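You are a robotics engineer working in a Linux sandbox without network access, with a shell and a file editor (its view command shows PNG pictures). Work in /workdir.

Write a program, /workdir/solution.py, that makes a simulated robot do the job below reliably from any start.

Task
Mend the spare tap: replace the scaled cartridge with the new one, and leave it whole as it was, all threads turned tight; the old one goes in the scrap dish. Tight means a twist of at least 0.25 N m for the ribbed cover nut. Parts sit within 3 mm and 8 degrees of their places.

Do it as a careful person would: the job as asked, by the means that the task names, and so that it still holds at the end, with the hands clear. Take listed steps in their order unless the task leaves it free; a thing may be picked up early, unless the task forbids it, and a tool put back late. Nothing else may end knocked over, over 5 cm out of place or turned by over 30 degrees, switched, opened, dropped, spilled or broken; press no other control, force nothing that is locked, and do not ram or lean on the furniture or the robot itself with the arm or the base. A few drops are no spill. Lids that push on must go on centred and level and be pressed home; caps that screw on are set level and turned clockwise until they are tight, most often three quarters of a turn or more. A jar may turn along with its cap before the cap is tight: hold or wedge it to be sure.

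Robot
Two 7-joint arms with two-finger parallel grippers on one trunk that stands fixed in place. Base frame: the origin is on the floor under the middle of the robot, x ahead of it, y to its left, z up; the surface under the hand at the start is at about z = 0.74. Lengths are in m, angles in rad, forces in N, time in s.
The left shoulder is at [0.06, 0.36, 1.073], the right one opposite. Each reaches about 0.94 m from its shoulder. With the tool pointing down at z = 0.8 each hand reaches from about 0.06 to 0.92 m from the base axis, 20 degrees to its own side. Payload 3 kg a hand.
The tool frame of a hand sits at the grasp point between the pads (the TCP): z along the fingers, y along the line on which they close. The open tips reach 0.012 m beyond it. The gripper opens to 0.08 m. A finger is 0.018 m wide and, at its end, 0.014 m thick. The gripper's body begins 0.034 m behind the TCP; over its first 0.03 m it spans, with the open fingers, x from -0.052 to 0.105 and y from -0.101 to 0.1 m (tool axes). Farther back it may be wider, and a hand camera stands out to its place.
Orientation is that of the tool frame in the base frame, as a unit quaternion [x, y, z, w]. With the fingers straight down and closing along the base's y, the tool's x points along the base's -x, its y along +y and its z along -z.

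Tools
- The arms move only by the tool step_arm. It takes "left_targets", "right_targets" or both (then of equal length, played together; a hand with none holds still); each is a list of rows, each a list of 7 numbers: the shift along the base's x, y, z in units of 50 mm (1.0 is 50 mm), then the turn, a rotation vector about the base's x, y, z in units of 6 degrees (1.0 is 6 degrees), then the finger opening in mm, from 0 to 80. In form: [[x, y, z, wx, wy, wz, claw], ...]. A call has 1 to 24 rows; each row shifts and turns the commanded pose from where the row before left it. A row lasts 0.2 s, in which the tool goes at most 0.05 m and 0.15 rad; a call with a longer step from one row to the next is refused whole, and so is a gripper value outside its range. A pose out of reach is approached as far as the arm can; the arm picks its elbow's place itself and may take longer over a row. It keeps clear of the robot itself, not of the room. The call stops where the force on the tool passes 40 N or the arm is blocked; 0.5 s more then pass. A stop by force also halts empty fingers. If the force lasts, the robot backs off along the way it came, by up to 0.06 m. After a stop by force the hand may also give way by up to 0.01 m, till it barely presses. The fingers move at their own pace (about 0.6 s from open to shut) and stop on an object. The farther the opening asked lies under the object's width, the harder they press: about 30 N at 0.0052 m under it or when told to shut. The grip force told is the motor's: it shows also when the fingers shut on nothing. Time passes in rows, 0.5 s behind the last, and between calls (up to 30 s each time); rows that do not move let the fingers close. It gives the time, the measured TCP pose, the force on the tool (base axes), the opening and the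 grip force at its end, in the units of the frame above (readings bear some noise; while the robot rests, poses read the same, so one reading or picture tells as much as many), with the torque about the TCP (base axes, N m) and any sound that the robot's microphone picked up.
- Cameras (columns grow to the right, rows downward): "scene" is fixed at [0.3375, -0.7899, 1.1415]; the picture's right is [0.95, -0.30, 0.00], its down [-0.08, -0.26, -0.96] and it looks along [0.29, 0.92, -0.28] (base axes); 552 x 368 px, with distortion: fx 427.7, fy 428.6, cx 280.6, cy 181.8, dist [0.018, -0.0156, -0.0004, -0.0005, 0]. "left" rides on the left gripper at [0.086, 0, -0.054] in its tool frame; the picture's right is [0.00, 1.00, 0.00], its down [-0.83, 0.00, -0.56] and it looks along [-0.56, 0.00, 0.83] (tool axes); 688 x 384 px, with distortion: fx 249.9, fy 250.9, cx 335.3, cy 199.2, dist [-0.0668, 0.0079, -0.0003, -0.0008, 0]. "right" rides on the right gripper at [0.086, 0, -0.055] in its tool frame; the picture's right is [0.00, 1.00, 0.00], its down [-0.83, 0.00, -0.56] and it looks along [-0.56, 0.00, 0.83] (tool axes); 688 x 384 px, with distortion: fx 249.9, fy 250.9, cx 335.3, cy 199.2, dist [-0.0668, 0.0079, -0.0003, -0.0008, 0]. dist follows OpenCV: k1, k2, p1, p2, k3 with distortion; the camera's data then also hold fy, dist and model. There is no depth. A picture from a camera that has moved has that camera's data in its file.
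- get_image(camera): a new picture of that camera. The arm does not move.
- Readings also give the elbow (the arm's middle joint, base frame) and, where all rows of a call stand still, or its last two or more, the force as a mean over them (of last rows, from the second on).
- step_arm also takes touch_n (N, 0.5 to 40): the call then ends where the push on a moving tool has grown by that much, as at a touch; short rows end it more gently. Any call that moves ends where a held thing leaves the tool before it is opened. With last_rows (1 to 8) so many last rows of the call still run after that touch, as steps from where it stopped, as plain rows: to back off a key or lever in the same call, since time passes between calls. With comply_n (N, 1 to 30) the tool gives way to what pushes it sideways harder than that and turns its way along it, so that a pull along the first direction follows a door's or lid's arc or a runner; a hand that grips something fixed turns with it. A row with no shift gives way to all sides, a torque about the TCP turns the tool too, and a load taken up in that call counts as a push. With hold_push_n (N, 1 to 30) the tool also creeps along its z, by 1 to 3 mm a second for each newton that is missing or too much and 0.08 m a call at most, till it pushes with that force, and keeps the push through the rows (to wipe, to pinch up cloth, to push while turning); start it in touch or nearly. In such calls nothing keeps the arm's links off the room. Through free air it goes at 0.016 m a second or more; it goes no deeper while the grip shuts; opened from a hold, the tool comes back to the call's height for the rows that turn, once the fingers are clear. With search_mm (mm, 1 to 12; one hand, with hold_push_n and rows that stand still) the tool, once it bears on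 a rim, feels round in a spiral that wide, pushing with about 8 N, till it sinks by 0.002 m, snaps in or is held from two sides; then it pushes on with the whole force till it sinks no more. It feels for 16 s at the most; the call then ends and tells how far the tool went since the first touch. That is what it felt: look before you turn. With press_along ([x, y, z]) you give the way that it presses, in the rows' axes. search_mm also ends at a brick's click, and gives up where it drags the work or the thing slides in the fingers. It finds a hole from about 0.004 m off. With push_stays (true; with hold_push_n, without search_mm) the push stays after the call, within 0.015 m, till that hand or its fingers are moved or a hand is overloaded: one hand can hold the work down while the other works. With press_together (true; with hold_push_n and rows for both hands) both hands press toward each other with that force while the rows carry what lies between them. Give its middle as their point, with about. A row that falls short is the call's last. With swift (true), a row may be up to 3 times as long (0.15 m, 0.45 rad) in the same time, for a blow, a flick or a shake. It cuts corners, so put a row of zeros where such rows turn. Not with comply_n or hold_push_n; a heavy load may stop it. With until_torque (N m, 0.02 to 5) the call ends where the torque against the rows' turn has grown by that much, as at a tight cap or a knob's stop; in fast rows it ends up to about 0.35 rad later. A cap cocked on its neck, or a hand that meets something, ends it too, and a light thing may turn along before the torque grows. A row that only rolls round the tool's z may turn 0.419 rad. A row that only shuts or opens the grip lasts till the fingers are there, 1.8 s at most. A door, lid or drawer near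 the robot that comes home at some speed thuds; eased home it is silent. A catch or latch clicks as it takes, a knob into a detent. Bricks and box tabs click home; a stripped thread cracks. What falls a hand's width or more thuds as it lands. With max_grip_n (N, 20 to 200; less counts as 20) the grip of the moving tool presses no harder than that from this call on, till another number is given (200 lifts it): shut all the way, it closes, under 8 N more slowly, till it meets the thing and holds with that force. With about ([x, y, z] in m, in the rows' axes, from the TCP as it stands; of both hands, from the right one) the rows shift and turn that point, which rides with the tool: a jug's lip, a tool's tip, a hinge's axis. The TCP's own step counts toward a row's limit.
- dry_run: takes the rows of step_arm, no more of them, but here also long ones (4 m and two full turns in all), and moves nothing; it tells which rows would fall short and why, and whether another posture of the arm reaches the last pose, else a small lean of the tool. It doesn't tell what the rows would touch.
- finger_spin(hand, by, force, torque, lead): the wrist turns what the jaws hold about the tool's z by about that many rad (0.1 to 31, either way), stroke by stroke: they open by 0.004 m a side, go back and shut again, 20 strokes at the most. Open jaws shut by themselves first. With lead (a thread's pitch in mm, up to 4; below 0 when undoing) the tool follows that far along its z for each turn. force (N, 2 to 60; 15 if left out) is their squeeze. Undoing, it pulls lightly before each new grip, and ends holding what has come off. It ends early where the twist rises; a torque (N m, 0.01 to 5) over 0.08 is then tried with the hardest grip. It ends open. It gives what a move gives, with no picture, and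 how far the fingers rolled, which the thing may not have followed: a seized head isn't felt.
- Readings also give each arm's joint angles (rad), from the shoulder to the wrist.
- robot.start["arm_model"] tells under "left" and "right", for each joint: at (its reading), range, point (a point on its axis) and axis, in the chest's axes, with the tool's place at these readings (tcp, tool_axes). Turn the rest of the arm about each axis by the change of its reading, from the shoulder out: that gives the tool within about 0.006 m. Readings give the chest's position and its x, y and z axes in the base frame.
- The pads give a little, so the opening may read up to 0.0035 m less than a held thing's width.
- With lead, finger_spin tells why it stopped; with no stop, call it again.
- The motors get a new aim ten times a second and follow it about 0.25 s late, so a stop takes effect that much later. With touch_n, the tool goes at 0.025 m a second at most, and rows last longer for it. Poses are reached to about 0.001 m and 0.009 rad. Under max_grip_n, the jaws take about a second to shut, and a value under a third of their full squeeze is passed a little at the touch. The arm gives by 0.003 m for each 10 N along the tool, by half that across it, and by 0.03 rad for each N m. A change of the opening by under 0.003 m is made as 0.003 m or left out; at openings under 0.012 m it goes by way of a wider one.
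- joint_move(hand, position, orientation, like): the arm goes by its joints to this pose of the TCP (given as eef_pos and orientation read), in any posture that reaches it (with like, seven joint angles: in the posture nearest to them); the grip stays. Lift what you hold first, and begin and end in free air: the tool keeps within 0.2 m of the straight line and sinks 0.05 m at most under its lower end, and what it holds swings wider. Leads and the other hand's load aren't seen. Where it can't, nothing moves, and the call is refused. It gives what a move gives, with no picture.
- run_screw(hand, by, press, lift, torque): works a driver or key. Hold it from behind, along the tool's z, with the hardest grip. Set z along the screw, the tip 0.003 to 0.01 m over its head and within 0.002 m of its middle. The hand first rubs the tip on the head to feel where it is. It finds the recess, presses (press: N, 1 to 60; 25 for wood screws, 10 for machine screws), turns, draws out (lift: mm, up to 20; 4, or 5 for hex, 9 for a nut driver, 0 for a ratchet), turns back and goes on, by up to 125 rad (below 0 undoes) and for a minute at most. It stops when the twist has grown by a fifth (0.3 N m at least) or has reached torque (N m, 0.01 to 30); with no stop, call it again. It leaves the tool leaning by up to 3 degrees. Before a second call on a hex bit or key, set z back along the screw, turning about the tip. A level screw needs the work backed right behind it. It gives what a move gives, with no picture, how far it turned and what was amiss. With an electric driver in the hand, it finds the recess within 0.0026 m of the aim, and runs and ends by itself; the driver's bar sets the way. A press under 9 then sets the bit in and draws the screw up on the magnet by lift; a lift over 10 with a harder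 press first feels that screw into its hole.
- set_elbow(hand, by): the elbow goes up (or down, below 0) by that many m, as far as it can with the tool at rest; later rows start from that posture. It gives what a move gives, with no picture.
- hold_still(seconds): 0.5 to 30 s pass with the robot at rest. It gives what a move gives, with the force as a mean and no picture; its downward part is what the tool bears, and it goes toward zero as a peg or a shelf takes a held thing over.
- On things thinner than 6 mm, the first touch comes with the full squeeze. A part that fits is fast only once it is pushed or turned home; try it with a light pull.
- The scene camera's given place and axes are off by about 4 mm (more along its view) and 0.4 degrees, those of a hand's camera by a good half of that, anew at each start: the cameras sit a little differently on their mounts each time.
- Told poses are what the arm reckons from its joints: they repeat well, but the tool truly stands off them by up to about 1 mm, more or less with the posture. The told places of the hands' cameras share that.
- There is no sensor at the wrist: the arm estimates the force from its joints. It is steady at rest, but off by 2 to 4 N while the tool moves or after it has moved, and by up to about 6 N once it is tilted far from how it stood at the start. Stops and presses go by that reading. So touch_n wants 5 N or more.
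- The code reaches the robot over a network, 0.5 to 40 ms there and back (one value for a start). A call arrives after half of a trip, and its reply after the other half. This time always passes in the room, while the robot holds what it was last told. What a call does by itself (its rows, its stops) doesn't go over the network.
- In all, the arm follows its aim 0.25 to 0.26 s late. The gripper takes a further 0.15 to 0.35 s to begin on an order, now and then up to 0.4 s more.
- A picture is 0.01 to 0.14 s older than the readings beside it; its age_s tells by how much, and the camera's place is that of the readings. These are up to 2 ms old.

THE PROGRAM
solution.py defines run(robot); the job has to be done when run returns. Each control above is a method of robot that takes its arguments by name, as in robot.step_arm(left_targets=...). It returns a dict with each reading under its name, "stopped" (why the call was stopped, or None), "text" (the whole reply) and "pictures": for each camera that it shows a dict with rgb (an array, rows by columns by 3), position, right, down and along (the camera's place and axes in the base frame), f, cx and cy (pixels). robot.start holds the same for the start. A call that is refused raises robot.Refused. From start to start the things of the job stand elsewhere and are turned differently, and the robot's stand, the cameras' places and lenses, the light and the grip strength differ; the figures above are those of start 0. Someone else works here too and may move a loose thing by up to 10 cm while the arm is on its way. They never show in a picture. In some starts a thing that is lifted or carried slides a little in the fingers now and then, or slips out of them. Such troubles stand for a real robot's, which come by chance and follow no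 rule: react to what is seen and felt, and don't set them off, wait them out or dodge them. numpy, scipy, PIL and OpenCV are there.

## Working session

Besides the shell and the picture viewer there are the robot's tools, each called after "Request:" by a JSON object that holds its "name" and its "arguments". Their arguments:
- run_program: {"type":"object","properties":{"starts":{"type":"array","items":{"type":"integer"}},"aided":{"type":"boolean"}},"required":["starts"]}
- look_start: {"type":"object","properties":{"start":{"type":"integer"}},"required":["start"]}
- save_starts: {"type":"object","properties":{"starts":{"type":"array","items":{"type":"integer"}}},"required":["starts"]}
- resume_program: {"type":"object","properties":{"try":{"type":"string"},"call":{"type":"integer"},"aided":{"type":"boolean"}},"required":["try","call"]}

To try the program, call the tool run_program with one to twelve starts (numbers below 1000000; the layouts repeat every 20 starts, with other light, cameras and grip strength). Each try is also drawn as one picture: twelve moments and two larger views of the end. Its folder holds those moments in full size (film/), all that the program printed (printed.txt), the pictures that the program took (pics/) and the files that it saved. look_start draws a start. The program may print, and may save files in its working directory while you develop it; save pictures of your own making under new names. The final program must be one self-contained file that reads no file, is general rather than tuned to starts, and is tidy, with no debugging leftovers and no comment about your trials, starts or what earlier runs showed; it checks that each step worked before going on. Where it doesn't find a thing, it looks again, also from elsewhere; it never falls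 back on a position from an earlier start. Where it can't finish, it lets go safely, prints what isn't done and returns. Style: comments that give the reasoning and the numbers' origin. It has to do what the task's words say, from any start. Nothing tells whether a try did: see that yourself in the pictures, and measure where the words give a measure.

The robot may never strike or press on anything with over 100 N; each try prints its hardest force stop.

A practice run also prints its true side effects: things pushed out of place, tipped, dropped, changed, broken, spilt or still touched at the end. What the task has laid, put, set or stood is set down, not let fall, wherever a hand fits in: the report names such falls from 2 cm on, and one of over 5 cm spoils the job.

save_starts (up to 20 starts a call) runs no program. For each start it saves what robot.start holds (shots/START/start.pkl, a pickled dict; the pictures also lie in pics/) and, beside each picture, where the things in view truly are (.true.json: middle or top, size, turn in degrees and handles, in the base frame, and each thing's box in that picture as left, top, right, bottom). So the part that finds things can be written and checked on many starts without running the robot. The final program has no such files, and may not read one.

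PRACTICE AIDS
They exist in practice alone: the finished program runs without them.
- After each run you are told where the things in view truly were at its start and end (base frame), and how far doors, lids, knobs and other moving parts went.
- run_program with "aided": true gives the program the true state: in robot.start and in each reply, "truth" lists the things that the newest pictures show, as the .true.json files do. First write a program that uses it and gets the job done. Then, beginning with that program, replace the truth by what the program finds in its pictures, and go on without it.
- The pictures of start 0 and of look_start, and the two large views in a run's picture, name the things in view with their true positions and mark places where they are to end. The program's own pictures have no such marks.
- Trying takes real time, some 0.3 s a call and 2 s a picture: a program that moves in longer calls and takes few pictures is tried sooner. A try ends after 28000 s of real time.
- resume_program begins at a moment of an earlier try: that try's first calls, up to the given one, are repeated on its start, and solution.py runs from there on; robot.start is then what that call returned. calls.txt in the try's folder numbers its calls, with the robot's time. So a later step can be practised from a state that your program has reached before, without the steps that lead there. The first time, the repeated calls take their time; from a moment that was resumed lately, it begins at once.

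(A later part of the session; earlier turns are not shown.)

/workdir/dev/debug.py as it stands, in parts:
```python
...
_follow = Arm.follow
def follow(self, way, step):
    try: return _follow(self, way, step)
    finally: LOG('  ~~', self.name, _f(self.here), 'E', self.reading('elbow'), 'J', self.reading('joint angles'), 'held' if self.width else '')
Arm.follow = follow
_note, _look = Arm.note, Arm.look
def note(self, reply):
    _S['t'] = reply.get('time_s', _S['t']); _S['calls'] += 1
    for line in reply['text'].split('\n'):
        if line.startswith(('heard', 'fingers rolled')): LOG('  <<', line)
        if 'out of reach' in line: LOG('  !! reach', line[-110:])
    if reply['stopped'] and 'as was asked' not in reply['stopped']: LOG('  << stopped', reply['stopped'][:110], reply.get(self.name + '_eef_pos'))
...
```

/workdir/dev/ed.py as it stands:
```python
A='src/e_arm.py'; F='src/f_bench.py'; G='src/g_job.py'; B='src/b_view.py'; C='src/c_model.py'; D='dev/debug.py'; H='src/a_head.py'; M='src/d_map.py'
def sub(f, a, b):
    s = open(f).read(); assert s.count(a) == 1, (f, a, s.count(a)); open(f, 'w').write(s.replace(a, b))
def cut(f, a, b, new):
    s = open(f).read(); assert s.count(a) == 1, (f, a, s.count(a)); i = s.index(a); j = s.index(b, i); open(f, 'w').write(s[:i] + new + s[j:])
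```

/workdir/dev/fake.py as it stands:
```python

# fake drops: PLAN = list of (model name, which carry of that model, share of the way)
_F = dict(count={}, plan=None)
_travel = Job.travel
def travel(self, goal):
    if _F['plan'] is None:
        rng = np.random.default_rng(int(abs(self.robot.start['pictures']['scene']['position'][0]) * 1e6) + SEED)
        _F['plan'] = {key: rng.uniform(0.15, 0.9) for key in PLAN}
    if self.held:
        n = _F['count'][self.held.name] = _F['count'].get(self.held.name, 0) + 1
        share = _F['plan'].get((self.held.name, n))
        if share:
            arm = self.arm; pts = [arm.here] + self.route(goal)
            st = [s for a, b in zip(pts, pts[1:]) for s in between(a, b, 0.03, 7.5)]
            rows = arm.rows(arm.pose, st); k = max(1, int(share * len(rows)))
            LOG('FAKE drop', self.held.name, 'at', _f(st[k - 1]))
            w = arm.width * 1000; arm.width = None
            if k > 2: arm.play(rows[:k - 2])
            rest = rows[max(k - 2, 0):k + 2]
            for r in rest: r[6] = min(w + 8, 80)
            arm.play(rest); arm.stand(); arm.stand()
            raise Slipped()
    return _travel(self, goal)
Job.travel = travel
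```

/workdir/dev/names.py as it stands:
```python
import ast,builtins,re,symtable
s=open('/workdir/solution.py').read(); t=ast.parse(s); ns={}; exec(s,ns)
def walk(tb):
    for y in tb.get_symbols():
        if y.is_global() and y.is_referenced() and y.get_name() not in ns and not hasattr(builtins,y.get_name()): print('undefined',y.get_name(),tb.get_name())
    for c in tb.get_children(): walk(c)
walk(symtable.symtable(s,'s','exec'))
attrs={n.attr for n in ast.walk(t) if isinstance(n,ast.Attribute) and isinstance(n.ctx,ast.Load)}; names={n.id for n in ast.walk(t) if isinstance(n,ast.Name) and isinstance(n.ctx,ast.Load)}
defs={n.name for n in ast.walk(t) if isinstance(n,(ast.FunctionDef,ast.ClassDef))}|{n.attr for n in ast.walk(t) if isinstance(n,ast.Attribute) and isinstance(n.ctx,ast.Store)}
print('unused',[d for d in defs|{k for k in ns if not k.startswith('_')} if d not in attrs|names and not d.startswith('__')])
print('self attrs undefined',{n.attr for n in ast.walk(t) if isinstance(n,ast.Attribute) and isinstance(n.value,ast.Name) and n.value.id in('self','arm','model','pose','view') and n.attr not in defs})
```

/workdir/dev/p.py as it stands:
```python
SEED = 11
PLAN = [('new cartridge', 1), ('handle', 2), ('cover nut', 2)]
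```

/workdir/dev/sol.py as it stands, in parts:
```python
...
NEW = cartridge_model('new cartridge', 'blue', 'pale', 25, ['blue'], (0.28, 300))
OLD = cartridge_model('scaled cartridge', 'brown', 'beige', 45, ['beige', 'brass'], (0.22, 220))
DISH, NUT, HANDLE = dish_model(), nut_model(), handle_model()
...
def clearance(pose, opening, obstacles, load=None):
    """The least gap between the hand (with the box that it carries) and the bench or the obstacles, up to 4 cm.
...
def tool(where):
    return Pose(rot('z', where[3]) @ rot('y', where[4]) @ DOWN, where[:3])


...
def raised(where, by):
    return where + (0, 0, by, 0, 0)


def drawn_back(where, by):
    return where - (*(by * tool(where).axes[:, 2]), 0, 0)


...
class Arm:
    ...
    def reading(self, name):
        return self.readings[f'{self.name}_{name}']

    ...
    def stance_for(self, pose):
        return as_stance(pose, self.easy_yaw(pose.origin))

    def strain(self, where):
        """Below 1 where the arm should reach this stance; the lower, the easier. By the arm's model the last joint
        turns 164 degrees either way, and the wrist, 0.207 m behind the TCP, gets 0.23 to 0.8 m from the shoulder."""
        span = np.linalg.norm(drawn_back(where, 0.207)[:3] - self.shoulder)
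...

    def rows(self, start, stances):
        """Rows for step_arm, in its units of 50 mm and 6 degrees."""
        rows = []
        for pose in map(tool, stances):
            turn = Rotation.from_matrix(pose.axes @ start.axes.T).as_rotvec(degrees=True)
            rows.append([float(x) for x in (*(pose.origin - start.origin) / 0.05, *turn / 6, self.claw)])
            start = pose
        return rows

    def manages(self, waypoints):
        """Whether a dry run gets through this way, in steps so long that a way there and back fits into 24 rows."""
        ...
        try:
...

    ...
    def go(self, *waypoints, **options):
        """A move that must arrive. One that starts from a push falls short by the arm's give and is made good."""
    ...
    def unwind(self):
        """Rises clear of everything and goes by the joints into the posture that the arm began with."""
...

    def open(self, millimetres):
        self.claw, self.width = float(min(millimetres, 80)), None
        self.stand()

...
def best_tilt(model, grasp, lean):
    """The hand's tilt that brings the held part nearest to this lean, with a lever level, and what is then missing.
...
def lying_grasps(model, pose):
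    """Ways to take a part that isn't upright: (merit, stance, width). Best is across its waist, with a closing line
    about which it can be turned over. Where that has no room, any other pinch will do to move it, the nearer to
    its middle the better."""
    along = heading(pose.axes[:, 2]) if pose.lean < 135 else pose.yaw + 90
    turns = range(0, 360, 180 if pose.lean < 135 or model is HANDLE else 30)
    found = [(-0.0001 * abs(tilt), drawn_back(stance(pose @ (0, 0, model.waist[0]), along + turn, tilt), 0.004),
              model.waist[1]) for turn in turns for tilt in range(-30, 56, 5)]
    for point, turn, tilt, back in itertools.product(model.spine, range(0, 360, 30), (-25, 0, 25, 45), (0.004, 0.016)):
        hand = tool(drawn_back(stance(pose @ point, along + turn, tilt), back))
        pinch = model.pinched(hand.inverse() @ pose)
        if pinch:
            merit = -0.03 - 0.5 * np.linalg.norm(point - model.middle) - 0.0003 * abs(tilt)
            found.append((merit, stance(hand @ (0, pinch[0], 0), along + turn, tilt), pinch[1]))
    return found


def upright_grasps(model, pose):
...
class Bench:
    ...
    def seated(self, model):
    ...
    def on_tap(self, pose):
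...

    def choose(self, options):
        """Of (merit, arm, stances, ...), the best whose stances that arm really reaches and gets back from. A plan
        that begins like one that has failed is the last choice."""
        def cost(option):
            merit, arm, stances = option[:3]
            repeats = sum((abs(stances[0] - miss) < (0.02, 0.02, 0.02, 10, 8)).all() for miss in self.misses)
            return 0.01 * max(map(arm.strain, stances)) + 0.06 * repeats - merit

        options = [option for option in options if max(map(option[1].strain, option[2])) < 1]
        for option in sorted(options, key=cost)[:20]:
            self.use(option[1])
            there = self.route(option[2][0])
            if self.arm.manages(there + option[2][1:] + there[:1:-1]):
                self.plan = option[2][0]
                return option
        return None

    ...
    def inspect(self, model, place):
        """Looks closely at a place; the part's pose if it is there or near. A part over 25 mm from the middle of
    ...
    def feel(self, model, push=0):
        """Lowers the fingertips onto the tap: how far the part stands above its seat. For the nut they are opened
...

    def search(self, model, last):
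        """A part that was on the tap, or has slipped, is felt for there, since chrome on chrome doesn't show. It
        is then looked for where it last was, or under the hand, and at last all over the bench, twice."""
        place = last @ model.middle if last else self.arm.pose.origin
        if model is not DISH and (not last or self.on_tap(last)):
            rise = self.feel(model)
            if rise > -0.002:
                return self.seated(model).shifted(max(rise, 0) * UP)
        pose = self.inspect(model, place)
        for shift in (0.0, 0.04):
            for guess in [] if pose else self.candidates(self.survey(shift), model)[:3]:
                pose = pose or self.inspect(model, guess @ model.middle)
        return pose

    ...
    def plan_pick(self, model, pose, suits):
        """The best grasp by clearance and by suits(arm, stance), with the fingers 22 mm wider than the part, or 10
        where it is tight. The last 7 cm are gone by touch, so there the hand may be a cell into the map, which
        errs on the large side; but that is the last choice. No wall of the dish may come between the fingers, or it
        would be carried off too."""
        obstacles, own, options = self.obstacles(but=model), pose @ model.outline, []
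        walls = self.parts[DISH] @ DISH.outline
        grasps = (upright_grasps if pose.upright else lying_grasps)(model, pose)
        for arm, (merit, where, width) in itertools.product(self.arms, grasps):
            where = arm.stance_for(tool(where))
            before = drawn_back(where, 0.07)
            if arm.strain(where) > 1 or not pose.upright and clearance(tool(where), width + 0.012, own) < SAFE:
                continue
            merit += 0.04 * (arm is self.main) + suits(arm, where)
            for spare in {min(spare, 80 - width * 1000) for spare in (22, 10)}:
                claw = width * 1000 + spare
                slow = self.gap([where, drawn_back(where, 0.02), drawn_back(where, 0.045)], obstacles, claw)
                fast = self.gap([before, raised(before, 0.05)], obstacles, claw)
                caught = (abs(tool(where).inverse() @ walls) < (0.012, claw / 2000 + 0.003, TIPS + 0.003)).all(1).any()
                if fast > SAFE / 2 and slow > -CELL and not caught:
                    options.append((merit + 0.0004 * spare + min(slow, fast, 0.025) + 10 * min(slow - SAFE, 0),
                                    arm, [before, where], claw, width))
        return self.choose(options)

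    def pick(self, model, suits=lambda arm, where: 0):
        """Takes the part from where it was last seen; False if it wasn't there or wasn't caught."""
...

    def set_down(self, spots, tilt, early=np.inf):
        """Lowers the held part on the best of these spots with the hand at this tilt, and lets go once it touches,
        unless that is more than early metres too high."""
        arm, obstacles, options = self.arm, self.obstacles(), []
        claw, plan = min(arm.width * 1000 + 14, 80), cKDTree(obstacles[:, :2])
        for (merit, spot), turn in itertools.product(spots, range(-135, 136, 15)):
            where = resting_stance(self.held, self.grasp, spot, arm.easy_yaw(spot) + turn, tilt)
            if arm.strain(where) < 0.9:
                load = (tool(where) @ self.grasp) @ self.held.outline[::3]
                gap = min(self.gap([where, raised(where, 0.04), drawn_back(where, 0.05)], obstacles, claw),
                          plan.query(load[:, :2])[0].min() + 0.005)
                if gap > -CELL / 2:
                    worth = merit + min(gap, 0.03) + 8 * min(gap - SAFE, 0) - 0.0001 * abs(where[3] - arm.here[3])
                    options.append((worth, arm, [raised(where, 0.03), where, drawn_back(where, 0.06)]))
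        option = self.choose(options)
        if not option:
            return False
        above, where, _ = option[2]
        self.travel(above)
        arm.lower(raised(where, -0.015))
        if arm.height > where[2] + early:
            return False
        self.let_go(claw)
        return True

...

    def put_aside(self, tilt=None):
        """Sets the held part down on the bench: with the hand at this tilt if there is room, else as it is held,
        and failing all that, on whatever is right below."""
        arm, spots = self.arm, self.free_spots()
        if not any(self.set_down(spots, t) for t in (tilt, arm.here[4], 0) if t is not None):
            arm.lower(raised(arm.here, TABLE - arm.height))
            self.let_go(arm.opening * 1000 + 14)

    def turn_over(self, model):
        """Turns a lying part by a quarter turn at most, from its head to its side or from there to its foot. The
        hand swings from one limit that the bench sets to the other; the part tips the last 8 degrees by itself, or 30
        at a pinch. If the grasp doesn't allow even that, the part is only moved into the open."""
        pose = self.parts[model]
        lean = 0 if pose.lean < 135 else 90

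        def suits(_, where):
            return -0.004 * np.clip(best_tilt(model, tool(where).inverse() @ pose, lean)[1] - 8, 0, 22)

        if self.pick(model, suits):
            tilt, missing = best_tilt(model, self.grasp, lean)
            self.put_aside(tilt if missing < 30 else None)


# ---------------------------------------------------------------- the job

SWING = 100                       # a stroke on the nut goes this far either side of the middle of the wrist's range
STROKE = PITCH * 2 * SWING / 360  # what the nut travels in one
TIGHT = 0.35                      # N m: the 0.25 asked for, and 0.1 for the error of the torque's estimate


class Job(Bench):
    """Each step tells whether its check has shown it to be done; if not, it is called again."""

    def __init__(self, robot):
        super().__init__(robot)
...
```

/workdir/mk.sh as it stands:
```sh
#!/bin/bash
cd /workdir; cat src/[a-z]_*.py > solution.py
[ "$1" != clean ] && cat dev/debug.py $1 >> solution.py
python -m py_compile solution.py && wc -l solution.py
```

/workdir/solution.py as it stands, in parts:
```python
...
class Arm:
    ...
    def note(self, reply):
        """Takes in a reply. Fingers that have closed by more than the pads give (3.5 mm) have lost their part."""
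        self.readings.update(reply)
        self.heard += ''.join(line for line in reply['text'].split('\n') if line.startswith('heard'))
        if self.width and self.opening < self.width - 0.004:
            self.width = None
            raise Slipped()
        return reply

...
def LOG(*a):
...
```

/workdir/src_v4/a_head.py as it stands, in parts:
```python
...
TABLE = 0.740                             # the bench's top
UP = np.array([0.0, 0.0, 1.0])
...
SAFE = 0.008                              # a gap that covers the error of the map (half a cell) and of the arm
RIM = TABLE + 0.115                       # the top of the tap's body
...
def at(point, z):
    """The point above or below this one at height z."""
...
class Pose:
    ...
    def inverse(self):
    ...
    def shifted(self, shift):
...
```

```bash
cd /workdir && N=14 dev/S 120 126 127 131 134 135; echo; grep -v '~~' runs/049_start120/log.txt | awk '$1>=215' | cut -c1-175 | head -70
```

```text
== 120 873s l0.0) Not done: seat the new cartridge; screw the cover nut tight; press the handle on; see that no fall h
 352 FAKE drop new cartridge at [637.1 151.5 916.6 105.2 -29.8]
 357 !! set_down Slipped()
 396 turn_over(new cartridge)
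 439 turn_over(new cartridge)
 479 turn_over(new cartridge)
 513 turn_over(new cartridge)
 547 turn_over(new cartridge)
 580 turn_over(new cartridge)
 614 turn_over(new cartridge)
 647 turn_over(new cartridge)
 685 turn_over(new cartridge)
 721 turn_over(new cartridge)
 760 turn_over(new cartridge)
 799 turn_over(new cartridge)
   c 0.3; s 0.4; n -9.6; 
== 126 918s l0.0) Not done: screw the cover nut tight; press the handle on; see that no fall has upset the dish.
 338 FAKE drop new cartridge at [475.2 70.8 944.7 -96.2 0.2]
 638 turn_over(new cartridge)
 679 turn_over(new cartridge)
 718 << stopped stopped in row 14 (right hand): the arm was blocked (forearm on something outside) [0.388, 0.2681, 0.776
 806 FAKE drop cover nut at [435.7 80. 945.5 -17. -0. ]
 813 << heard: thud
 814 << heard: thud
   c 0.4; s 0.7; n 8.2; n 8.1; n 8.1; n 8.1; n 8.2; n 8.4; n 8.1; n 8.2; n 8.3; n 8.4; n 8.1; n 8.0; n -6.9; wi 0.5; n 0.5; c -9.4; 
== 127 858s y-178.9 The tap is mended.
 322 FAKE drop new cartridge at [446.8 -74.1 946.6 85.8 -0. ]
 326 << heard: thud
 358 turn_over(new cartridge)
 473 FAKE drop cover nut at [504.6 -34.1 945.5 102.7 -0.1]
 477 << heard: thud
 742 FAKE drop handle at [ 359.7 -138.9 856.7 8.9 -0.5]
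 829 << stopped stopped in row 3 (right hand): LIMIT 40 N [0.4683, -0.1249, 0.9161]
   c 1.1; s 1.5; n -8.6; wi 0.4; n 1.4; c -9.0; c 6.9; tw 1.13 ; c 0.8; h -8.6; wi 1.0; h 2.7; h 1.1; 844 0.0; 
== 131 962s l0.0) The tap is mended.
 321 << stopped stopped in row 6 (left hand): the held thing left the tool [0.6179, 0.1243, 0.9307]
 321 !! pick Slipped()
 418 FAKE drop new cartridge at [467.6 84. 923. 109.6 -0. ]
 423 << heard: thud
 424 !! set_down Slipped()
 522 FAKE drop cover nut at [488. 173.5 945.5 -75.7 -0.1]
 526 << heard: thud
 772 FAKE drop handle at [580. 277.1 939.4 -9.9 0.2]
 774 << heard: thud
 832 << heard: thud
 832 << stopped stopped in row 8 (left hand): the held thing left the tool [0.583, 0.268, 0.9395]
 856 turn_over(handle)
   c 0.5; s 0.7; s 0.6; s 0.6; n -9.3; wi 0.7; n 0.5; c -8.7; c 6.3; tw 0.76 ; c 0.2; h -7.5; h -9.1; wi 0.8; h 2.2; h 0.8; 945 0.0; 
== 134 794s y-179.2 The tap is mended.
 320 FAKE drop new cartridge at [ 341.9 -126.2 945. 49.2 -0.1]
 325 << heard: thud
 429 FAKE drop cover nut at [589.4 42.1 862.8 135. -0.2]
 690 FAKE drop handle at [469.5 30.3 829. 1.5 0.3]
   c 0.7; s 0.7; n -7.8; wi 0.8; n 0.7; c -9.2; c 6.2; tw 0.55 ; c 0.5; h -9.1; wi 0.8; h 2.2; h 1.0; 779 0.0; 
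== 135 860s l0.0) The tap is mended.
 93 << stopped stopped in row 15 (left hand): the held thing left the tool [0.4304, -0.2113, 0.7895]
 93 !! set_down Slipped()
 365 FAKE drop new cartridge at [ 532.2 57.1 945.1 -197.1 0.1]
 369 << heard: thud
 493 FAKE drop cover nut at [424.8 78. 945.5 -90.4 -0.3]
 497 << heard: thud
 740 FAKE drop handle at [ 460.2 -167.1 939.3 -0.1 0. ]
 744 << heard: thud
   h -9.2; c 0.2; s 0.5; n -8.9; wi 0.2; n 0.5; c -8.7; c 6.6; tw 0.53 ; c 0.5; h -8.9; wi 1.0; h 2.3; h 1.2; 842 0.0; 

 227   grip(0.051) -> True @[617.6 -76.1 867.6 -28.   -0.2] F[0.1, -1.5, -1.5] T-0.07 op51.0 g44.5
 247   grip(0.051) -> True @[617.4 -76.1 867.9 -28.2   0.2] F[0.3, -0.6, -0.3] T-0.08 op51.0 g43.8
 257   set_down([[0.06782,[470. -70. 740.]],[0.06669,[ 480. -110.  740.]],..], -0.245)
 265     lower([470.1 -70.  750.1 155.3  -0.2]) -> True @[470.4 -70.8 764.8 155.5  -0.2] F[0.9, -2.8, 0.1] T-0.03 op51.0 g43.8
 267    -> True 
 267  -> True 
 267 scrap_old()
 267   inspect(scrap dish, [ 577.6 -223.8  751. ])
 273     candidates([V15,V16], scrap dish) -> [P([ 586.9 -227.   740. ] y-104.2 l0.0 ag0.83 ex6986 []),P([ 580.1 -224.9  740. ] y75.6 l0.0 ag0.73 ex6138 [])] 
 273    -> P([ 586.3 -226.7  740. ] y-105.3 l0.0 ag0.90 ex7525 []) 
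 284     lower([617.7 -76.1 897.5   0.3   0. ]) -> True @[617.7 -76.2 905.9   0.5   0.1] F[0.8, -0.4, 0.1] T0.06 op0.0 g34.0
 284   feel(scaled cartridge) -> 0.0004 
 284   pick(scaled cartridge)
 284     plan_pick(scaled cartridge, P([617.7 -76.1 824.9] y-179.7 l0.0)) -> [0.0738,right,..] 
 296     lower([617.7 -76.1 887.9  90.3   0. ], 8) -> False @[617.7 -75.8 887.3  90.2   0.1] F[1.8, -1.2, -0.3] T0.06 op30.9 g0.1
 300     grip(0.009) -> True @[617.3 -75.6 888.   90.5  -0. ] F[0.9, -0.4, -1.9] T-0.1 op8.2 g43.9
 302    -> True 
 302   set_down([[-0.007379,[ 581.5 -202.6  744. ]],[-0.0066,[ 592.1 -205.5  744. ]],..], -0.0006877, 0.008)
 310     lower([ 580.6 -247.4  792.1   57.2   -0. ]) -> True @[ 581.  -246.5  807.2   56.9   -0.1] F[0.9, -0.7, -0.4] T0.01 op8.2 g43.7
 312    -> True 
 312  -> False 
 312 scrap_old()
 312   inspect(scrap dish, [ 586.3 -226.7  751. ])
 319     candidates([V17,V18], scrap dish) -> [P([ 581.  -222.9  740. ] y75.1 l0.0 ag0.40 ex3334 []),P([ 580.5 -223.6  740. ] y74.2 l0.0 ag0.39 ex3289 []),..] 
 319    -> P([ 585.8 -224.9  740. ] y74.7 l0.0 ag0.58 ex4877 []) 
 319   inspect(scaled cartridge, [ 580.8 -247.   789.1])
 326     candidates([V19,V20], scaled cartridge) -> [P([ 580.2 -248.4  744. ] y0.0 l0.0 ag0.37 ex478 []),P([ 580.2 -248.4  744. ] y0.0 l0.0 ag0.37 ex478 [])] 
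 326    -> P([ 580.3 -247.8  744. ] y-31.0 l0.0 ag0.45 ex517 []) 
 326  -> True 
 326 seat_new()
 326   inspect(new cartridge, [637.5 151.  765. ])
 333     candidates([V21,V22], new cartridge) -> [P([638.6 151.5 740. ] y0.0 l0.0 ag0.67 ex870 []),P([638.7 151.5 740. ] y0.0 l0.0 ag0.67 ex866 [])] 
 333    -> P([637.8 151.3 740. ] y-165.0 l0.0 ag0.69 ex884 []) 
 333   pick(new cartridge, )
 333     plan_pick(new cartridge, P([637.8 151.3 740. ] y-165.0 l0.0 ag0.69 ex884 [])) -> [-0.008965,right,..] 
 347     lower([637.8 151.3 805.5 105.  -30. ], 8) -> False @[639.3 149.6 805.2 105.2 -30. ] F[1.5, 1.2, -0.3] T0.1 op31.3 g0.0
 351     grip(0.009) -> True @[637.7 151.6 805.7 105.2 -30. ] F[1.0, 1.0, 0.8] T-0.05 op8.2 g44.4
 352    -> True 
 352   set_down([[0.06407,[630. 100. 740.]],[0.0612,[540. 160. 740.]],..], -29.8)
 352     FAKE drop new cartridge at [637.1 151.5 916.6 105.2 -29.8]
 357     !! set_down Slipped()
 357   !! seat_new Slipped()
 369   lower([617.7 -76.1 897.5   0.3   0. ]) -> False @[618.7 -76.3 895.9   0.3  -0.2] F[1.2, 0.4, -0.6] T0.06 op0.0 g32.0
 370 feel(new cartridge) -> -0.0096 
 370 inspect(new cartridge, [637.6 151.7 941.2])
 378   candidates([V24,V25], new cartridge) -> [P([656.8 156.  757.5] y10.9 l90.0 ag0.79 ex1399 []),P([698.9 162.4 757.5] y-173.3 l90.0 ag-0.21 ex732 [])] 
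 386   candidates([V26,V27], new cartridge) -> [P([656.9 155.6 757.5] y10.6 l90.0 ag0.76 ex1410 []),P([657.1 155.5 757.5] y10.9 l90.0 ag0.77 ex1407 [])] 
 386  -> P([656.8 155.6 757.5] y10.5 l90.0 ag0.76 ex1413 []) 
 386 seat_new()
 386   inspect(new cartridge, [681.4 160.2 757.5])
 396     candidates([V28,V29], new cartridge) -> [P([656.9 155.9 757.5] y10.5 l90.0 ag0.77 ex1415 []),P([656.9 155.8 757.5] y10.7 l90.0 ag0.77 ex1414 [])] 
 396    -> P([656.8 155.8 757.5] y10.3 l90.0 ag0.77 ex1421 []) 
 396   turn_over(new cartridge)
 396     pick(new cartridge, )
 396       plan_pick(new cartridge, P([656.8 155.8 757.5] y10.3 l90.0 ag0.77 ex1421 [])) -> [-0.2101,right,..] 
 414       lower([657.5 155.9 768.8 190.3  45. ], 8) -> False @[658.9 154.8 767.8 190.5  45. ] F[-0.5, -0.9, -0.4] T-0.05 op56.8 g0.0
 418       grip(0.03438) -> True @[657.6 156.9 769.  190.4  45. ] F[0.7, -0.7, -1.3] T-0.01 op33.3 g43.9
 419      -> True 
 419     set_down([[0.06407,[630. 100. 740.]],[0.0612,[540. 160. 740.]],..], 44.99)
 431       lower([597.3 101.9 754.  173.9  45. ]) -> True @[597.7 101.8 768.8 173.8  45.1] F[1.5, -0.9, -0.6] T0.02 op33.3 g44.2
 434      -> True 
 434  -> False 
 434 seat_new()
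 434   inspect(new cartridge, [621.6  99.1 757.3])
 439     candidates([V31,V32], new cartridge) -> [P([596.   88.7 757.5] y-8.1 l90.0 ag0.81 ex1442 []),P([596.   89.  757.5] y-8.3 l90.0 ag0.81 ex1441 [])] 
 439    -> P([595.8  88.6 757.5] y-7.8 l90.0 ag0.80 ex1446 []) 
 439   turn_over(new cartridge)
 439     pick(new cartridge, )
 439       plan_pick(new cartridge, P([595.8  88.6 757.5] y-7.8 l90.0 ag0.80 ex1446 [])) -> [-0.03188,right,..] 
 455       lower([618.3  85.5 760.8 172.2  35. ], 8) -> False @[618.9  86.9 761.  171.9  35.2] F[0.1, -1.6, -0.6] T0.09 op57.5 g0.0
```

```bash
cd /workdir && python3 - <<'EOF'
import re,glob,numpy as np
for f in sorted(glob.glob('runs/049_*/log.txt')):
    R=[]
    for l in open(f):
        if '~~' in l:
            n=[float(x) for x in re.findall(r'-?\d+\.?\d*',l)]
            R.append(n[:16]+['held' in l])
    R=np.array(R); low=R[R[:,3]<950]
    print(f,len(R),'low stances',len(low),'elbow z pct',np.percentile(low[:,8],[0,5,25,50]).round(2),'|j3|>1.3: %.2f'%(abs(low[:,11])>1.3).mean(),'|j3|>2.2: %.2f'%(abs(low[:,11])>2.2).mean())
    for r in low[low[:,8]<1.2][:6]: print('    ',r.round(2).tolist())
EOF
```

```text
runs/049_start120/log.txt 94 low stances 72 elbow z pct [1.14 1.17 1.21 1.23] |j3|>1.3: 0.00 |j3|>2.2: 0.00
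     [65.0, 641.3, 150.1, 886.0, 116.5, -7.2, 0.32, -0.2, 1.19, 0.44, 0.97, 0.41, 1.13, -0.25, 1.07, -1.24, 0.0]
     [333.0, 640.4, 150.6, 886.2, 176.9, -7.2, 0.33, -0.2, 1.14, 0.37, 1.16, 0.71, 0.87, -0.56, 1.36, -2.2, 0.0]
     [338.0, 646.5, 117.7, 867.5, 104.7, -29.9, 0.36, -0.29, 1.19, 0.03, 1.01, 0.78, 1.45, -0.19, 0.73, -1.23, 0.0]
     [378.0, 640.6, 152.0, 886.2, 176.8, -7.0, 0.33, -0.19, 1.14, 0.38, 1.17, 0.71, 0.85, -0.57, 1.37, -2.2, 0.0]
     [386.0, 680.1, 156.5, 886.4, 84.6, -7.1, 0.33, -0.19, 1.15, 0.43, 1.12, 0.49, 0.9, -0.38, 1.12, -0.68, 0.0]
     [396.0, 681.2, 156.1, 886.4, 84.8, -7.0, 0.33, -0.19, 1.15, 0.43, 1.12, 0.49, 0.89, -0.39, 1.13, -0.68, 0.0]
runs/049_start126/log.txt 116 low stances 35 elbow z pct [1.12 1.24 1.3  1.32] |j3|>1.3: 0.31 |j3|>2.2: 0.06
     [714.0, 388.8, 268.3, 799.1, 212.5, 59.8, 0.01, -0.04, 1.12, -1.27, -1.22, 2.48, 1.78, 0.94, -0.41, -2.92, 1.0]
runs/049_start127/log.txt 86 low stances 54 elbow z pct [1.24 1.27 1.3  1.37] |j3|>1.3: 0.15 |j3|>2.2: 0.00
runs/049_start131/log.txt 103 low stances 67 elbow z pct [1.2  1.23 1.27 1.31] |j3|>1.3: 0.72 |j3|>2.2: 0.24
     [86.0, 663.6, 39.2, 886.6, -193.2, -6.8, 0.36, 0.37, 1.2, -0.27, 1.05, 1.07, 1.48, -0.87, 1.28, -2.45, 0.0]
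runs/049_start134/log.txt 78 low stances 51 elbow z pct [1.2  1.21 1.29 1.37] |j3|>1.3: 0.22 |j3|>2.2: 0.04
runs/049_start135/log.txt 88 low stances 59 elbow z pct [1.09 1.15 1.26 1.31] |j3|>1.3: 0.32 |j3|>2.2: 0.05
     [107.0, 486.5, -223.5, 872.0, -12.2, 23.0, 0.3, 0.15, 1.14, 0.55, 1.15, 0.66, 0.91, -0.32, 1.52, 0.82, 0.0]
     [717.0, 471.5, -194.8, 871.2, 16.7, 23.1, 0.15, 0.07, 1.19, -1.66, -1.06, 2.16, 1.37, 1.16, 1.5, 0.64, 0.0]
     [727.0, 430.7, -213.2, 828.6, -0.0, 0.3, 0.06, 0.05, 1.17, -1.34, -1.13, 2.08, 1.58, 1.08, 1.12, 0.46, 0.0]
     [759.0, 537.4, -153.4, 901.0, -33.7, 23.1, 0.23, 0.09, 1.14, -1.94, -1.19, 2.22, 0.87, 0.83, 1.78, -0.05, 0.0]
     [770.0, 479.1, -210.3, 870.7, -11.8, 23.3, 0.2, 0.07, 1.15, -1.82, -1.17, 2.24, 1.01, 0.99, 1.67, 0.34, 0.0]
     [780.0, 465.4, -235.3, 872.7, -41.9, 23.1, 0.24, 0.09, 1.09, -1.99, -1.35, 2.34, 0.48, 0.82, 1.85, 0.08, 0.0]
```

```bash
cd /workdir && grep -E "plan_pick|lower\(|set_down\(" runs/049_start120/log.txt | awk '$1>=396' | sed 's/  */ /g; s/F\[.*//' | cut -c1-150 | head -40; echo ----; grep -v '~~' runs/049_start126/log.txt | awk '$1>=335 && $1<=730' | grep -E "plan_pick|lower\(|set_down\(|grip|survey|stopped|^ *[0-9]+ +-> P|FAKE" | sed 's/  */ /g; s/F\[.*op/op/' | cut -c1-150 | head -50
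```

```text
 396 plan_pick(new cartridge, P([656.8 155.8 757.5] y10.3 l90.0 ag0.77 ex1421 [])) -> [-0.2101,right,..] 
 414 lower([657.5 155.9 768.8 190.3 45. ], 8) -> False @[658.9 154.8 767.8 190.5 45. ] 
 419 set_down([[0.06407,[630. 100. 740.]],[0.0612,[540. 160. 740.]],..], 44.99)
 431 lower([597.3 101.9 754. 173.9 45. ]) -> True @[597.7 101.8 768.8 173.8 45.1] 
 439 plan_pick(new cartridge, P([595.8 88.6 757.5] y-7.8 l90.0 ag0.80 ex1446 [])) -> [-0.03188,right,..] 
 455 lower([618.3 85.5 760.8 172.2 35. ], 8) -> False @[618.9 86.9 761. 171.9 35.2] 
 461 set_down([[0.06407,[630. 100. 740.]],[0.0612,[540. 160. 740.]],..], 34.76)
 471 lower([619.7 100.8 746.2 188.9 34.8]) -> True @[620. 100.8 761.1 189.3 34.9] 
 479 plan_pick(new cartridge, P([599.1 94.6 757.5] y9.3 l90.0 ag0.81 ex1446 [])) -> [-0.02548,right,..] 
 494 lower([622.5 98.5 761.3 189.3 20. ], 8) -> False @[620.3 97.6 762. 189.2 19.9] 
 499 set_down([[0.06407,[630. 100. 740.]],[0.0612,[540. 160. 740.]],..], 20.24)
 507 lower([620.2 100.9 746.1 188.9 20.2]) -> True @[620.8 101.6 761.1 188.6 20. ] 
 513 plan_pick(new cartridge, P([597.4 97.8 757.5] y9.0 l90.0 ag0.80 ex1439 [])) -> [-0.02548,right,..] 
 528 lower([620.8 101.5 761.3 189. 20. ], 8) -> False @[621.1 100.9 760.1 189.1 19.9] 
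 533 set_down([[0.06407,[630. 100. 740.]],[0.0612,[540. 160. 740.]],..], 19.88)
 540 lower([620.8 101. 746.9 188.9 19.9]) -> True @[621. 101.4 761.9 188.6 19.6] 
 547 plan_pick(new cartridge, P([597.5 97. 757.5] y8.4 l90.0 ag0.79 ex1443 [])) -> [-0.02557,right,..] 
 562 lower([620.9 100.4 761.3 188.4 20. ], 8) -> False @[622.5 99.8 761.9 188.4 19.9] 
 567 set_down([[0.06407,[630. 100. 740.]],[0.0612,[540. 160. 740.]],..], 19.86)
 574 lower([620.4 100.9 747. 188.9 19.9]) -> True @[620.8 101.1 761.9 188.8 20. ] 
 580 plan_pick(new cartridge, P([597.4 97. 757.5] y9.4 l90.0 ag0.80 ex1441 [])) -> [-0.02548,right,..] 
 595 lower([620.7 100.8 761.3 189.4 20. ], 8) -> False @[622.1 100.3 762.6 189.6 20.1] 
 600 set_down([[0.06407,[630. 100. 740.]],[0.0612,[540. 160. 740.]],..], 19.75)
 608 lower([620.6 101. 746.4 188.9 19.8]) -> True @[620.4 101.3 761.3 189.1 19.6] 
 614 plan_pick(new cartridge, P([597.3 94.1 757.5] y9.4 l90.0 ag0.80 ex1451 [])) -> [-0.02548,right,..] 
 629 lower([620.6 97.9 761.3 189.4 20. ], 8) -> False @[619.4 96.6 762.6 189.6 20. ] 
 633 set_down([[0.06407,[630. 100. 740.]],[0.0612,[540. 160. 740.]],..], 19.65)
 641 lower([620.7 100.9 746.3 188.9 19.6]) -> True @[620.6 101.8 761.1 188.6 19.9] 
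 647 plan_pick(new cartridge, P([595.2 106.3 757.5] y8.6 l90.0 ag0.79 ex1435 [])) -> [-0.02586,right,..] 
 666 lower([618.6 109.8 761.3 8.6 -20. ], 8) -> False @[616.8 109.5 762.4 8.4 -20.1] 
 671 set_down([[0.06407,[630. 100. 740.]],[0.0612,[540. 160. 740.]],..], -19.88)
 678 lower([531.4 161.5 746.5 17.3 -19.9]) -> True @[530.8 161. 761.7 17.6 -20. ] 
 685 plan_pick(new cartridge, P([508.2 153.9 757.5] y18.1 l90.0 ag0.74 ex1258 [])) -> [-0.02324,right,..] 
 699 lower([531.3 161.5 761.4 18.1 -10. ], 8) -> False @[530.7 161.3 761.8 18.1 -10. ] 
 704 set_down([[0.06407,[630. 100. 740.]],[0.0612,[540. 160. 740.]],..], -10.07)
 712 lower([622.9 101.6 746.9 23.9 -10.1]) -> True @[623.4 101.7 761.9 24.2 -10.2] 
 721 plan_pick(new cartridge, P([601.3 92. 757.5] y22.0 l90.0 ag0.76 ex1444 [])) -> [-0.02071,right,..] 
 738 lower([624.5 101.3 761.5 22. 0. ], 8) -> False @[625.5 101.2 760.8 22.3 0.1] 
 744 set_down([[0.06407,[630. 100. 740.]],[0.0612,[540. 160. 740.]],..], 0.3592)
 750 lower([623.8 101.9 746.6 23.9 0.4]) -> True @[624.4 101.9 761.6 24.1 0.1] 
----
 337 grip(0.009) -> True @[ 576.8 24.2 802.7 -197.6 0.2] op8.5 g28.8
 338 FAKE drop new cartridge at [475.2 70.8 944.7 -96.2 0.2]
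 355 lower([468. 74.3 897.5 0.6 0. ]) -> True @[468.4 74.8 913.7 0.5 0.1] op0.0 g19.7
 363 lower([468. 74.3 897.5 0.6 0. ]) -> True @[468.9 74.5 913.6 0.6 -0.3] op0.0 g19.9
 364 plan_pick(new cartridge, P([468. 74.3 832.6] y-179.4 l0.0)) -> [0.0738,left,..] 
 372 lower([468. 74.3 895.6 -89.4 0. ], 8) -> True @[469.2 74. 931.9 -89.1 -0.1] op30.9 g0.0
 383 lower([468. 74.3 897.5 0.6 0. ]) -> True @[468.6 74.1 913.6 0.7 0. ] op0.0 g22.8
 391 lower([468. 74.3 897.5 0.6 0. ]) -> True @[468.4 74.3 913.6 0.7 0. ] op0.0 g22.4
 392 plan_pick(new cartridge, P([468. 74.3 832.6] y-179.4 l0.0)) -> [0.0738,left,..] 
 400 lower([468. 74.3 895.6 0.6 0. ], 8) -> True @[468.5 73.9 913.7 0.7 0.2] op31.1 g0.6
 409 lower([468. 74.3 897.5 0.6 0. ]) -> True @[468.1 73.9 913.7 0.5 -0.1] op0.0 g22.7
 416 lower([468. 74.3 897.5 0.6 0. ]) -> True @[467.7 74.5 913.9 0.8 0.3] op0.0 g22.1
 417 plan_pick(new cartridge, P([468. 74.3 832.9] y-179.4 l0.0)) -> [0.0738,left,..] 
 431 lower([ 468. 74.3 895.9 -179.4 0. ], 8) -> True @[ 468.1 73.7 913.6 -179.5 0.2] op30.9 g0.2
 445 lower([468. 74.3 897.5 0.6 0. ]) -> True @[468.3 73.6 913.6 0.7 -0.3] op0.0 g22.6
 452 lower([468. 74.3 897.5 0.6 0. ]) -> True @[469. 74.4 913.7 0.7 0.3] op0.0 g22.2
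 457 plan_pick(new cartridge, P([468. 74.3 832.7] y-179.4 l0.0)) -> [0.0338,right,..] 
 467 lower([468. 74.3 895.7 90.6 0. ], 8) -> True @[468.3 74. 932.1 90.5 -0.1] op30.9 g0.1
 482 lower([468. 74.3 897.5 0.6 0. ]) -> True @[467.9 74.4 913.8 0.7 0.1] op0.0 g22.7
 489 lower([468. 74.3 897.5 0.6 0. ]) -> True @[468.5 74.2 913.9 0.7 0. ] op0.0 g22.5
 494 plan_pick(new cartridge, P([468. 74.3 832.9] y-179.4 l0.0)) -> [0.0338,right,..] 
 508 lower([468. 74.3 895.9 180.6 0. ], 8) -> True @[467.4 75.3 913.8 180.7 0.3] op30.9 g0.1
 526 lower([468. 74.3 897.5 0.6 0. ]) -> True @[468.5 73.5 913.6 0.5 0.1] op0.0 g22.6
 534 lower([468. 74.3 897.5 0.6 0. ]) -> True @[468.5 73.8 913.5 0.8 -0.1] op0.0 g22.8
 535 plan_pick(new cartridge, P([468. 74.3 832.5] y-179.4 l0.0)) -> [0.0188,left,..] 
 547 lower([468. 74.3 898. -89.4 -15. ], 8) -> False @[468.2 74.7 897.8 -89.1 -15.3] op30.9 g0.0
 551 grip(0.009) -> False @[468. 74.6 898.1 -89.1 -15.3] op0.0 g22.6
 564 lower([468. 74.3 897.5 0.6 0. ]) -> False @[467.9 74. 898.6 0.6 0. ] op0.0 g22.6
 570 survey(0)
 622 -> P([653.4 60.5 757.5] y-77.5 l90.0 ag0.76 ex1376 []) 
 638 -> P([653.7 60.7 757.5] y-77.9 l90.0 ag0.75 ex1365 []) 
 638 plan_pick(new cartridge, P([653.7 60.7 757.5] y-77.9 l90.0 ag0.75 ex1365 [])) -> [-0.1732,left,..] 
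 653 lower([659.3 26.6 761.1 12.1 -25. ], 8) -> False @[658.3 28. 761.4 12. -24.8] op79.6 g0.1
 657 grip(0.069) -> True @[659.3 26.9 761.1 12. -25. ] op68.5 g28.4
 658 set_down([[0.0724,[370. 230. 740.]],[0.07103,[580. -70. 740.]],..], -24.95)
 670 lower([374.4 227. 746.1 22.2 -25. ]) -> True @[374.8 226.6 761.1 22.2 -24.9] op68.5 g28.7
 679 -> P([363.7 262. 757.5] y-65.8 l90.0 ag0.75 ex1309 []) 
 686 plan_pick(new cartridge, P([363.7 262. 757.5] y-65.8 l90.0 ag0.75 ex1309 [])) -> [0.007961,right,..] 
 701 lower([374.5 237.9 761.3 114.2 -20. ], 8) -> False @[374.4 236.7 759.8 114.1 -20. ] op57.0 g0.0
 706 grip(0.035) -> True @[374.1 237.8 761.6 114.1 -19.8] op33.7 g29.0
 706 set_down([[0.0724,[370. 230. 740.]],[0.07103,[580. -70. 740.]],..], 60)
 718 << stopped stopped in row 14 (right hand): the arm was blocked (forearm on something outside); the commanded pose is now [0.388, 0.2681, 0.7763]
 718 lower([387.7 268.5 754.5 212.4 60. ]) -> True @[388. 268.1 776.3 212.5 59.8] op33.7 g28.9
```

View /workdir/runs/049_start120/film.png

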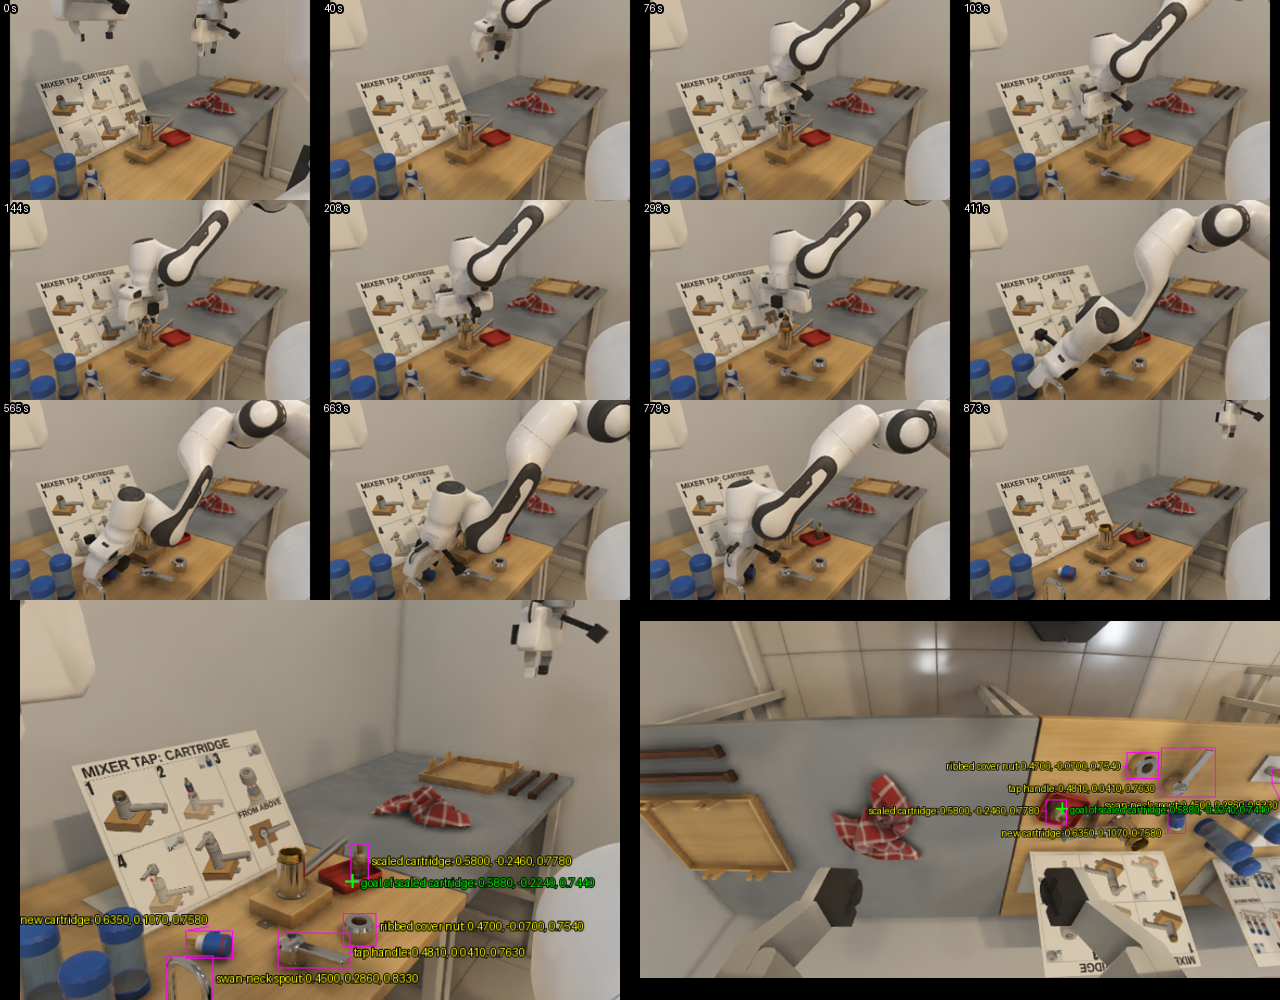

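```bash
cd /workdir && cat > /tmp/e.py <<'EOF'
exec(open('dev/ed.py').read())
# forearm
sub(A, """    def rows(self, start, stances):
""", '''    def forearm(self, where):
        """Three points on the lower part of the forearm's axis. By the arm's model that ends 0.088 m beside the
        tool's axis, on the shoulder's side; with the elbow up it points about 0.25 m above the shoulder."""
        axis, wrist = tool(where).axes[:, 2], drawn_back(where, 0.207)[:3]
        inward = np.cross(axis, np.cross(at(self.shoulder - wrist, 0), axis))
        end = wrist + 0.088 * inward / np.linalg.norm(inward)
        way = self.shoulder + 0.25 * UP - end
        return end + np.outer((0, 0.06, 0.12), way / np.linalg.norm(way))

    def rows(self, start, stances):
''')
cut(A, "    def follow(self, way, step):", "    def open(self", '''    def follow(self, way, step):
        """Goes the way that this function plans from the present stance, unwinding first if the joints call for it.
        An elbow that has sunk from its usual 1.35 m while the hand is low is raised, to keep the forearm steep."""
        if self.cramped or not self.manages(way()):
            self.unwind()
        self.go(*way(), step=step)
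        if self.height < RIM and self.reading('elbow')[2] < 1.2:
            self.note(self.robot.set_elbow(hand=self.name, by=0.15))

''')
cut(F, "    def choose(self, options):", "        options = [option for", '''    def choose(self, options):
        """Of (merit, arm, stances, ...), the best whose stances that arm really reaches and gets back from. Last
        come plans that begin like one that has failed, or bring the forearm, 7 cm in radius, close to anything."""
        things = cKDTree(self.obstacles())

        def cost(option):
            merit, arm, stances = option[:3]
            repeats = sum((abs(stances[0] - miss) < (0.02, 0.02, 0.02, 10, 8)).all() for miss in self.misses)
            points = arm.forearm(min(stances, key=lambda where: where[2]))
            gap = min(things.query(points)[0].min(), points[0, 2] - TABLE) - 0.07
            return 0.01 * max(map(arm.strain, stances)) + 0.06 * repeats + 5 * max(SAFE - gap, 0) - merit

''')
# own clearance moves into lying_grasps
sub(F, """pinch[1]))
    return found
""", """pinch[1]))
    own = pose @ model.outline
    return [grasp for grasp in found if clearance(tool(grasp[1]), grasp[2] + 0.012, own) >= SAFE]
""")
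sub(F, """    its middle the better.\"\"\"""", """    its middle the better. The hand, open by 6 mm a side, has to clear the bench and the rest of the part.\"\"\"""")
sub(F, """        obstacles, own, options = self.obstacles(but=model), pose @ model.outline, []
        walls = self.parts[DISH] @ DISH.outline
""", """        obstacles, walls, options = self.obstacles(but=model), self.parts[DISH] @ DISH.outline, []
""")
sub(F, "            if arm.strain(where) > 1 or not pose.upright and clearance(tool(where), width + 0.012, own) < SAFE:\n", "            if arm.strain(where) > 1:\n")
# look ahead
cut(F, "    def set_down(self, spots, tilt", "        arm, obstacles, options = self.arm", '''    def set_down(self, spots, tilt, early=np.inf, suits=lambda where: 0):
        """Lowers the held part on the best of these spots, by clearance and by suits(stance), with the hand at this
        tilt, and lets go once it touches, unless that is more than early metres too high."""
''')
sub(F, "options.append((worth, arm, [raised(where, 0.03), where, drawn_back(where, 0.06)]))", "options.append((worth + suits(where), arm, [raised(where, 0.03), where, drawn_back(where, 0.06)]))")
sub(F, "    def put_aside(self, tilt=None):", "    def put_aside(self, tilt=None, **options):")
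sub(F, "self.set_down(spots, t) for t in", "self.set_down(spots, t, **options) for t in")
s = open(F).read(); i = s.index("    def turn_over(self, model):")
s = s[:i] + '''    def turn_over(self, model):
        """Turns a lying part by a quarter turn at most, from its head to its side or from there to its foot. The
        hand swings from one limit that the bench sets to the other; the part tips the last 8 degrees by itself, or 30
        at a pinch. If the grasp doesn't allow even that, the part is laid where one of the best four has room."""
        pose, obstacles = self.parts[model], self.obstacles(but=model)
        lean = 0 if pose.lean < 135 else 90

        def suits(_, where):
            return -0.004 * np.clip(best_tilt(model, tool(where).inverse() @ pose, lean)[1] - 8, 0, 22)

        def leaves_room(where):
            shift, gaps = tool(where) @ self.grasp @ pose.inverse(), [-0.02]
            for _, then, width in best:
                then = self.arm.stance_for(shift @ tool(then))
                if self.arm.strain(then) < 0.9:
                    gaps.append(self.gap([then, drawn_back(then, 0.07)], obstacles, width * 1000 + 10))
            return 4 * min(max(gaps) - SAFE, 0)

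        if self.pick(model, suits):
            tilt, missing = best_tilt(model, self.grasp, lean)
            if missing < 30:
                self.put_aside(tilt)
            else:
                best = sorted(lying_grasps(model, pose), key=lambda grasp: grasp[0] + suits(None, grasp[1]))[-4:]
                self.put_aside(suits=leaves_room)
'''
open(F, 'w').write(s)
# a cartridge that fell onto the tap
cut(F, "    def search(self, model, last):", "        pose = self.inspect(model, place)\n        for shift", '''    def search(self, model, last):
        """A part that was on the tap, or has slipped, is felt for there, since chrome on chrome doesn't show; a
        cartridge that has fallen on it may lean, so its colours are asked as well. A part that isn't there is looked
        for where it last was, or under the hand, and at last all over the bench, twice."""
        place = last @ model.middle if last else self.arm.pose.origin
        if model is not DISH and (not last or self.on_tap(last)):
            rise = self.feel(model)
            if rise > -0.002:
                seen = model in self.fallen & {NEW, OLD} and rise > 0.003 and self.inspect(model, self.tap.origin)
                return seen if seen and not seen.upright else self.seated(model).shifted(max(rise, 0) * UP)
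''')
EOF
python3 /tmp/e.py && awk 'length>120 {print FILENAME": "$0}' src/*.py; python3 dev/names.py; sed -n 40,125p src/a_head.py
```

```text
unused []
self attrs undefined set()
    """Rotation matrix (or a stack of them) about x, y or z."""
    angle = np.radians(np.asarray(degrees, float))
    vector = angle[..., None] * np.eye(3)['xyz'.index(axis)]
    return Rotation.from_rotvec(vector).as_matrix()


def heading(vector):
    return float(np.degrees(np.arctan2(vector[1], vector[0])))


def flat(degrees):
    """Level unit vector with this heading."""
    return np.array([np.cos(np.radians(degrees)), np.sin(np.radians(degrees)), 0.0])


def wrap(degrees):
    return (degrees + 180) % 360 - 180


def at(point, z):
    """The point above or below this one at height z."""
    return np.array([point[0], point[1], z])


def apart(points, point):
    """Distance as seen from above."""
    return np.linalg.norm(points[..., :2] - point[:2], axis=-1)


def ramp(value, low, high):
    return np.clip((value - low) / (high - low), 0, 1)


def level_grid(centre, reach, step):
    ticks = np.arange(-reach, reach + step / 2, step)
    x, y = np.meshgrid(ticks, ticks, indexing='ij')
    return centre + np.dstack([x, y, 0 * x])


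class Pose:
    """A frame; pose @ x carries points or another pose out of it. Model.rate fills in explains and agrees."""

    def __init__(self, axes, origin):
        self.axes, self.origin = np.array(axes, float), np.array(origin, float)
        self.explains = self.agrees = 0.0

    def __matmul__(self, other):
        if isinstance(other, Pose):
            return Pose(self.axes @ other.axes, self @ other.origin)
        return np.asarray(other) @ self.axes.T + self.origin

    def inverse(self):
        return Pose(self.axes.T, -self.origin @ self.axes)

    def shifted(self, shift):
        return Pose(self.axes, self.origin + shift)

    @property
    def lean(self):
        return float(np.degrees(np.arccos(np.clip(self.axes[2, 2], -1, 1))))

    @property
    def upright(self):
        """No part rests within 20 degrees of its foot except on it; the handle rests on its lever's tip at 25."""
        return self.lean < 20

    @property
    def yaw(self):
        return heading(self.axes[:, 0])
```

```bash
cd /workdir && python3 - <<'EOF'
exec(open('dev/ed.py').read())
sub(D, "    for line in reply['text'].split('\\n'):\n", "    if 'elbow' in reply['text'].split('\\n')[0]: LOG('  << elbow', reply['text'].split('\\n')[0][:80])\n    for line in reply['text'].split('\\n'):\n")
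EOF
./mk.sh "dev/fake.py dev/p.py" && python3 -c "import ast;ast.parse(open('solution.py').read())"
```

```text
1791 solution.py
```

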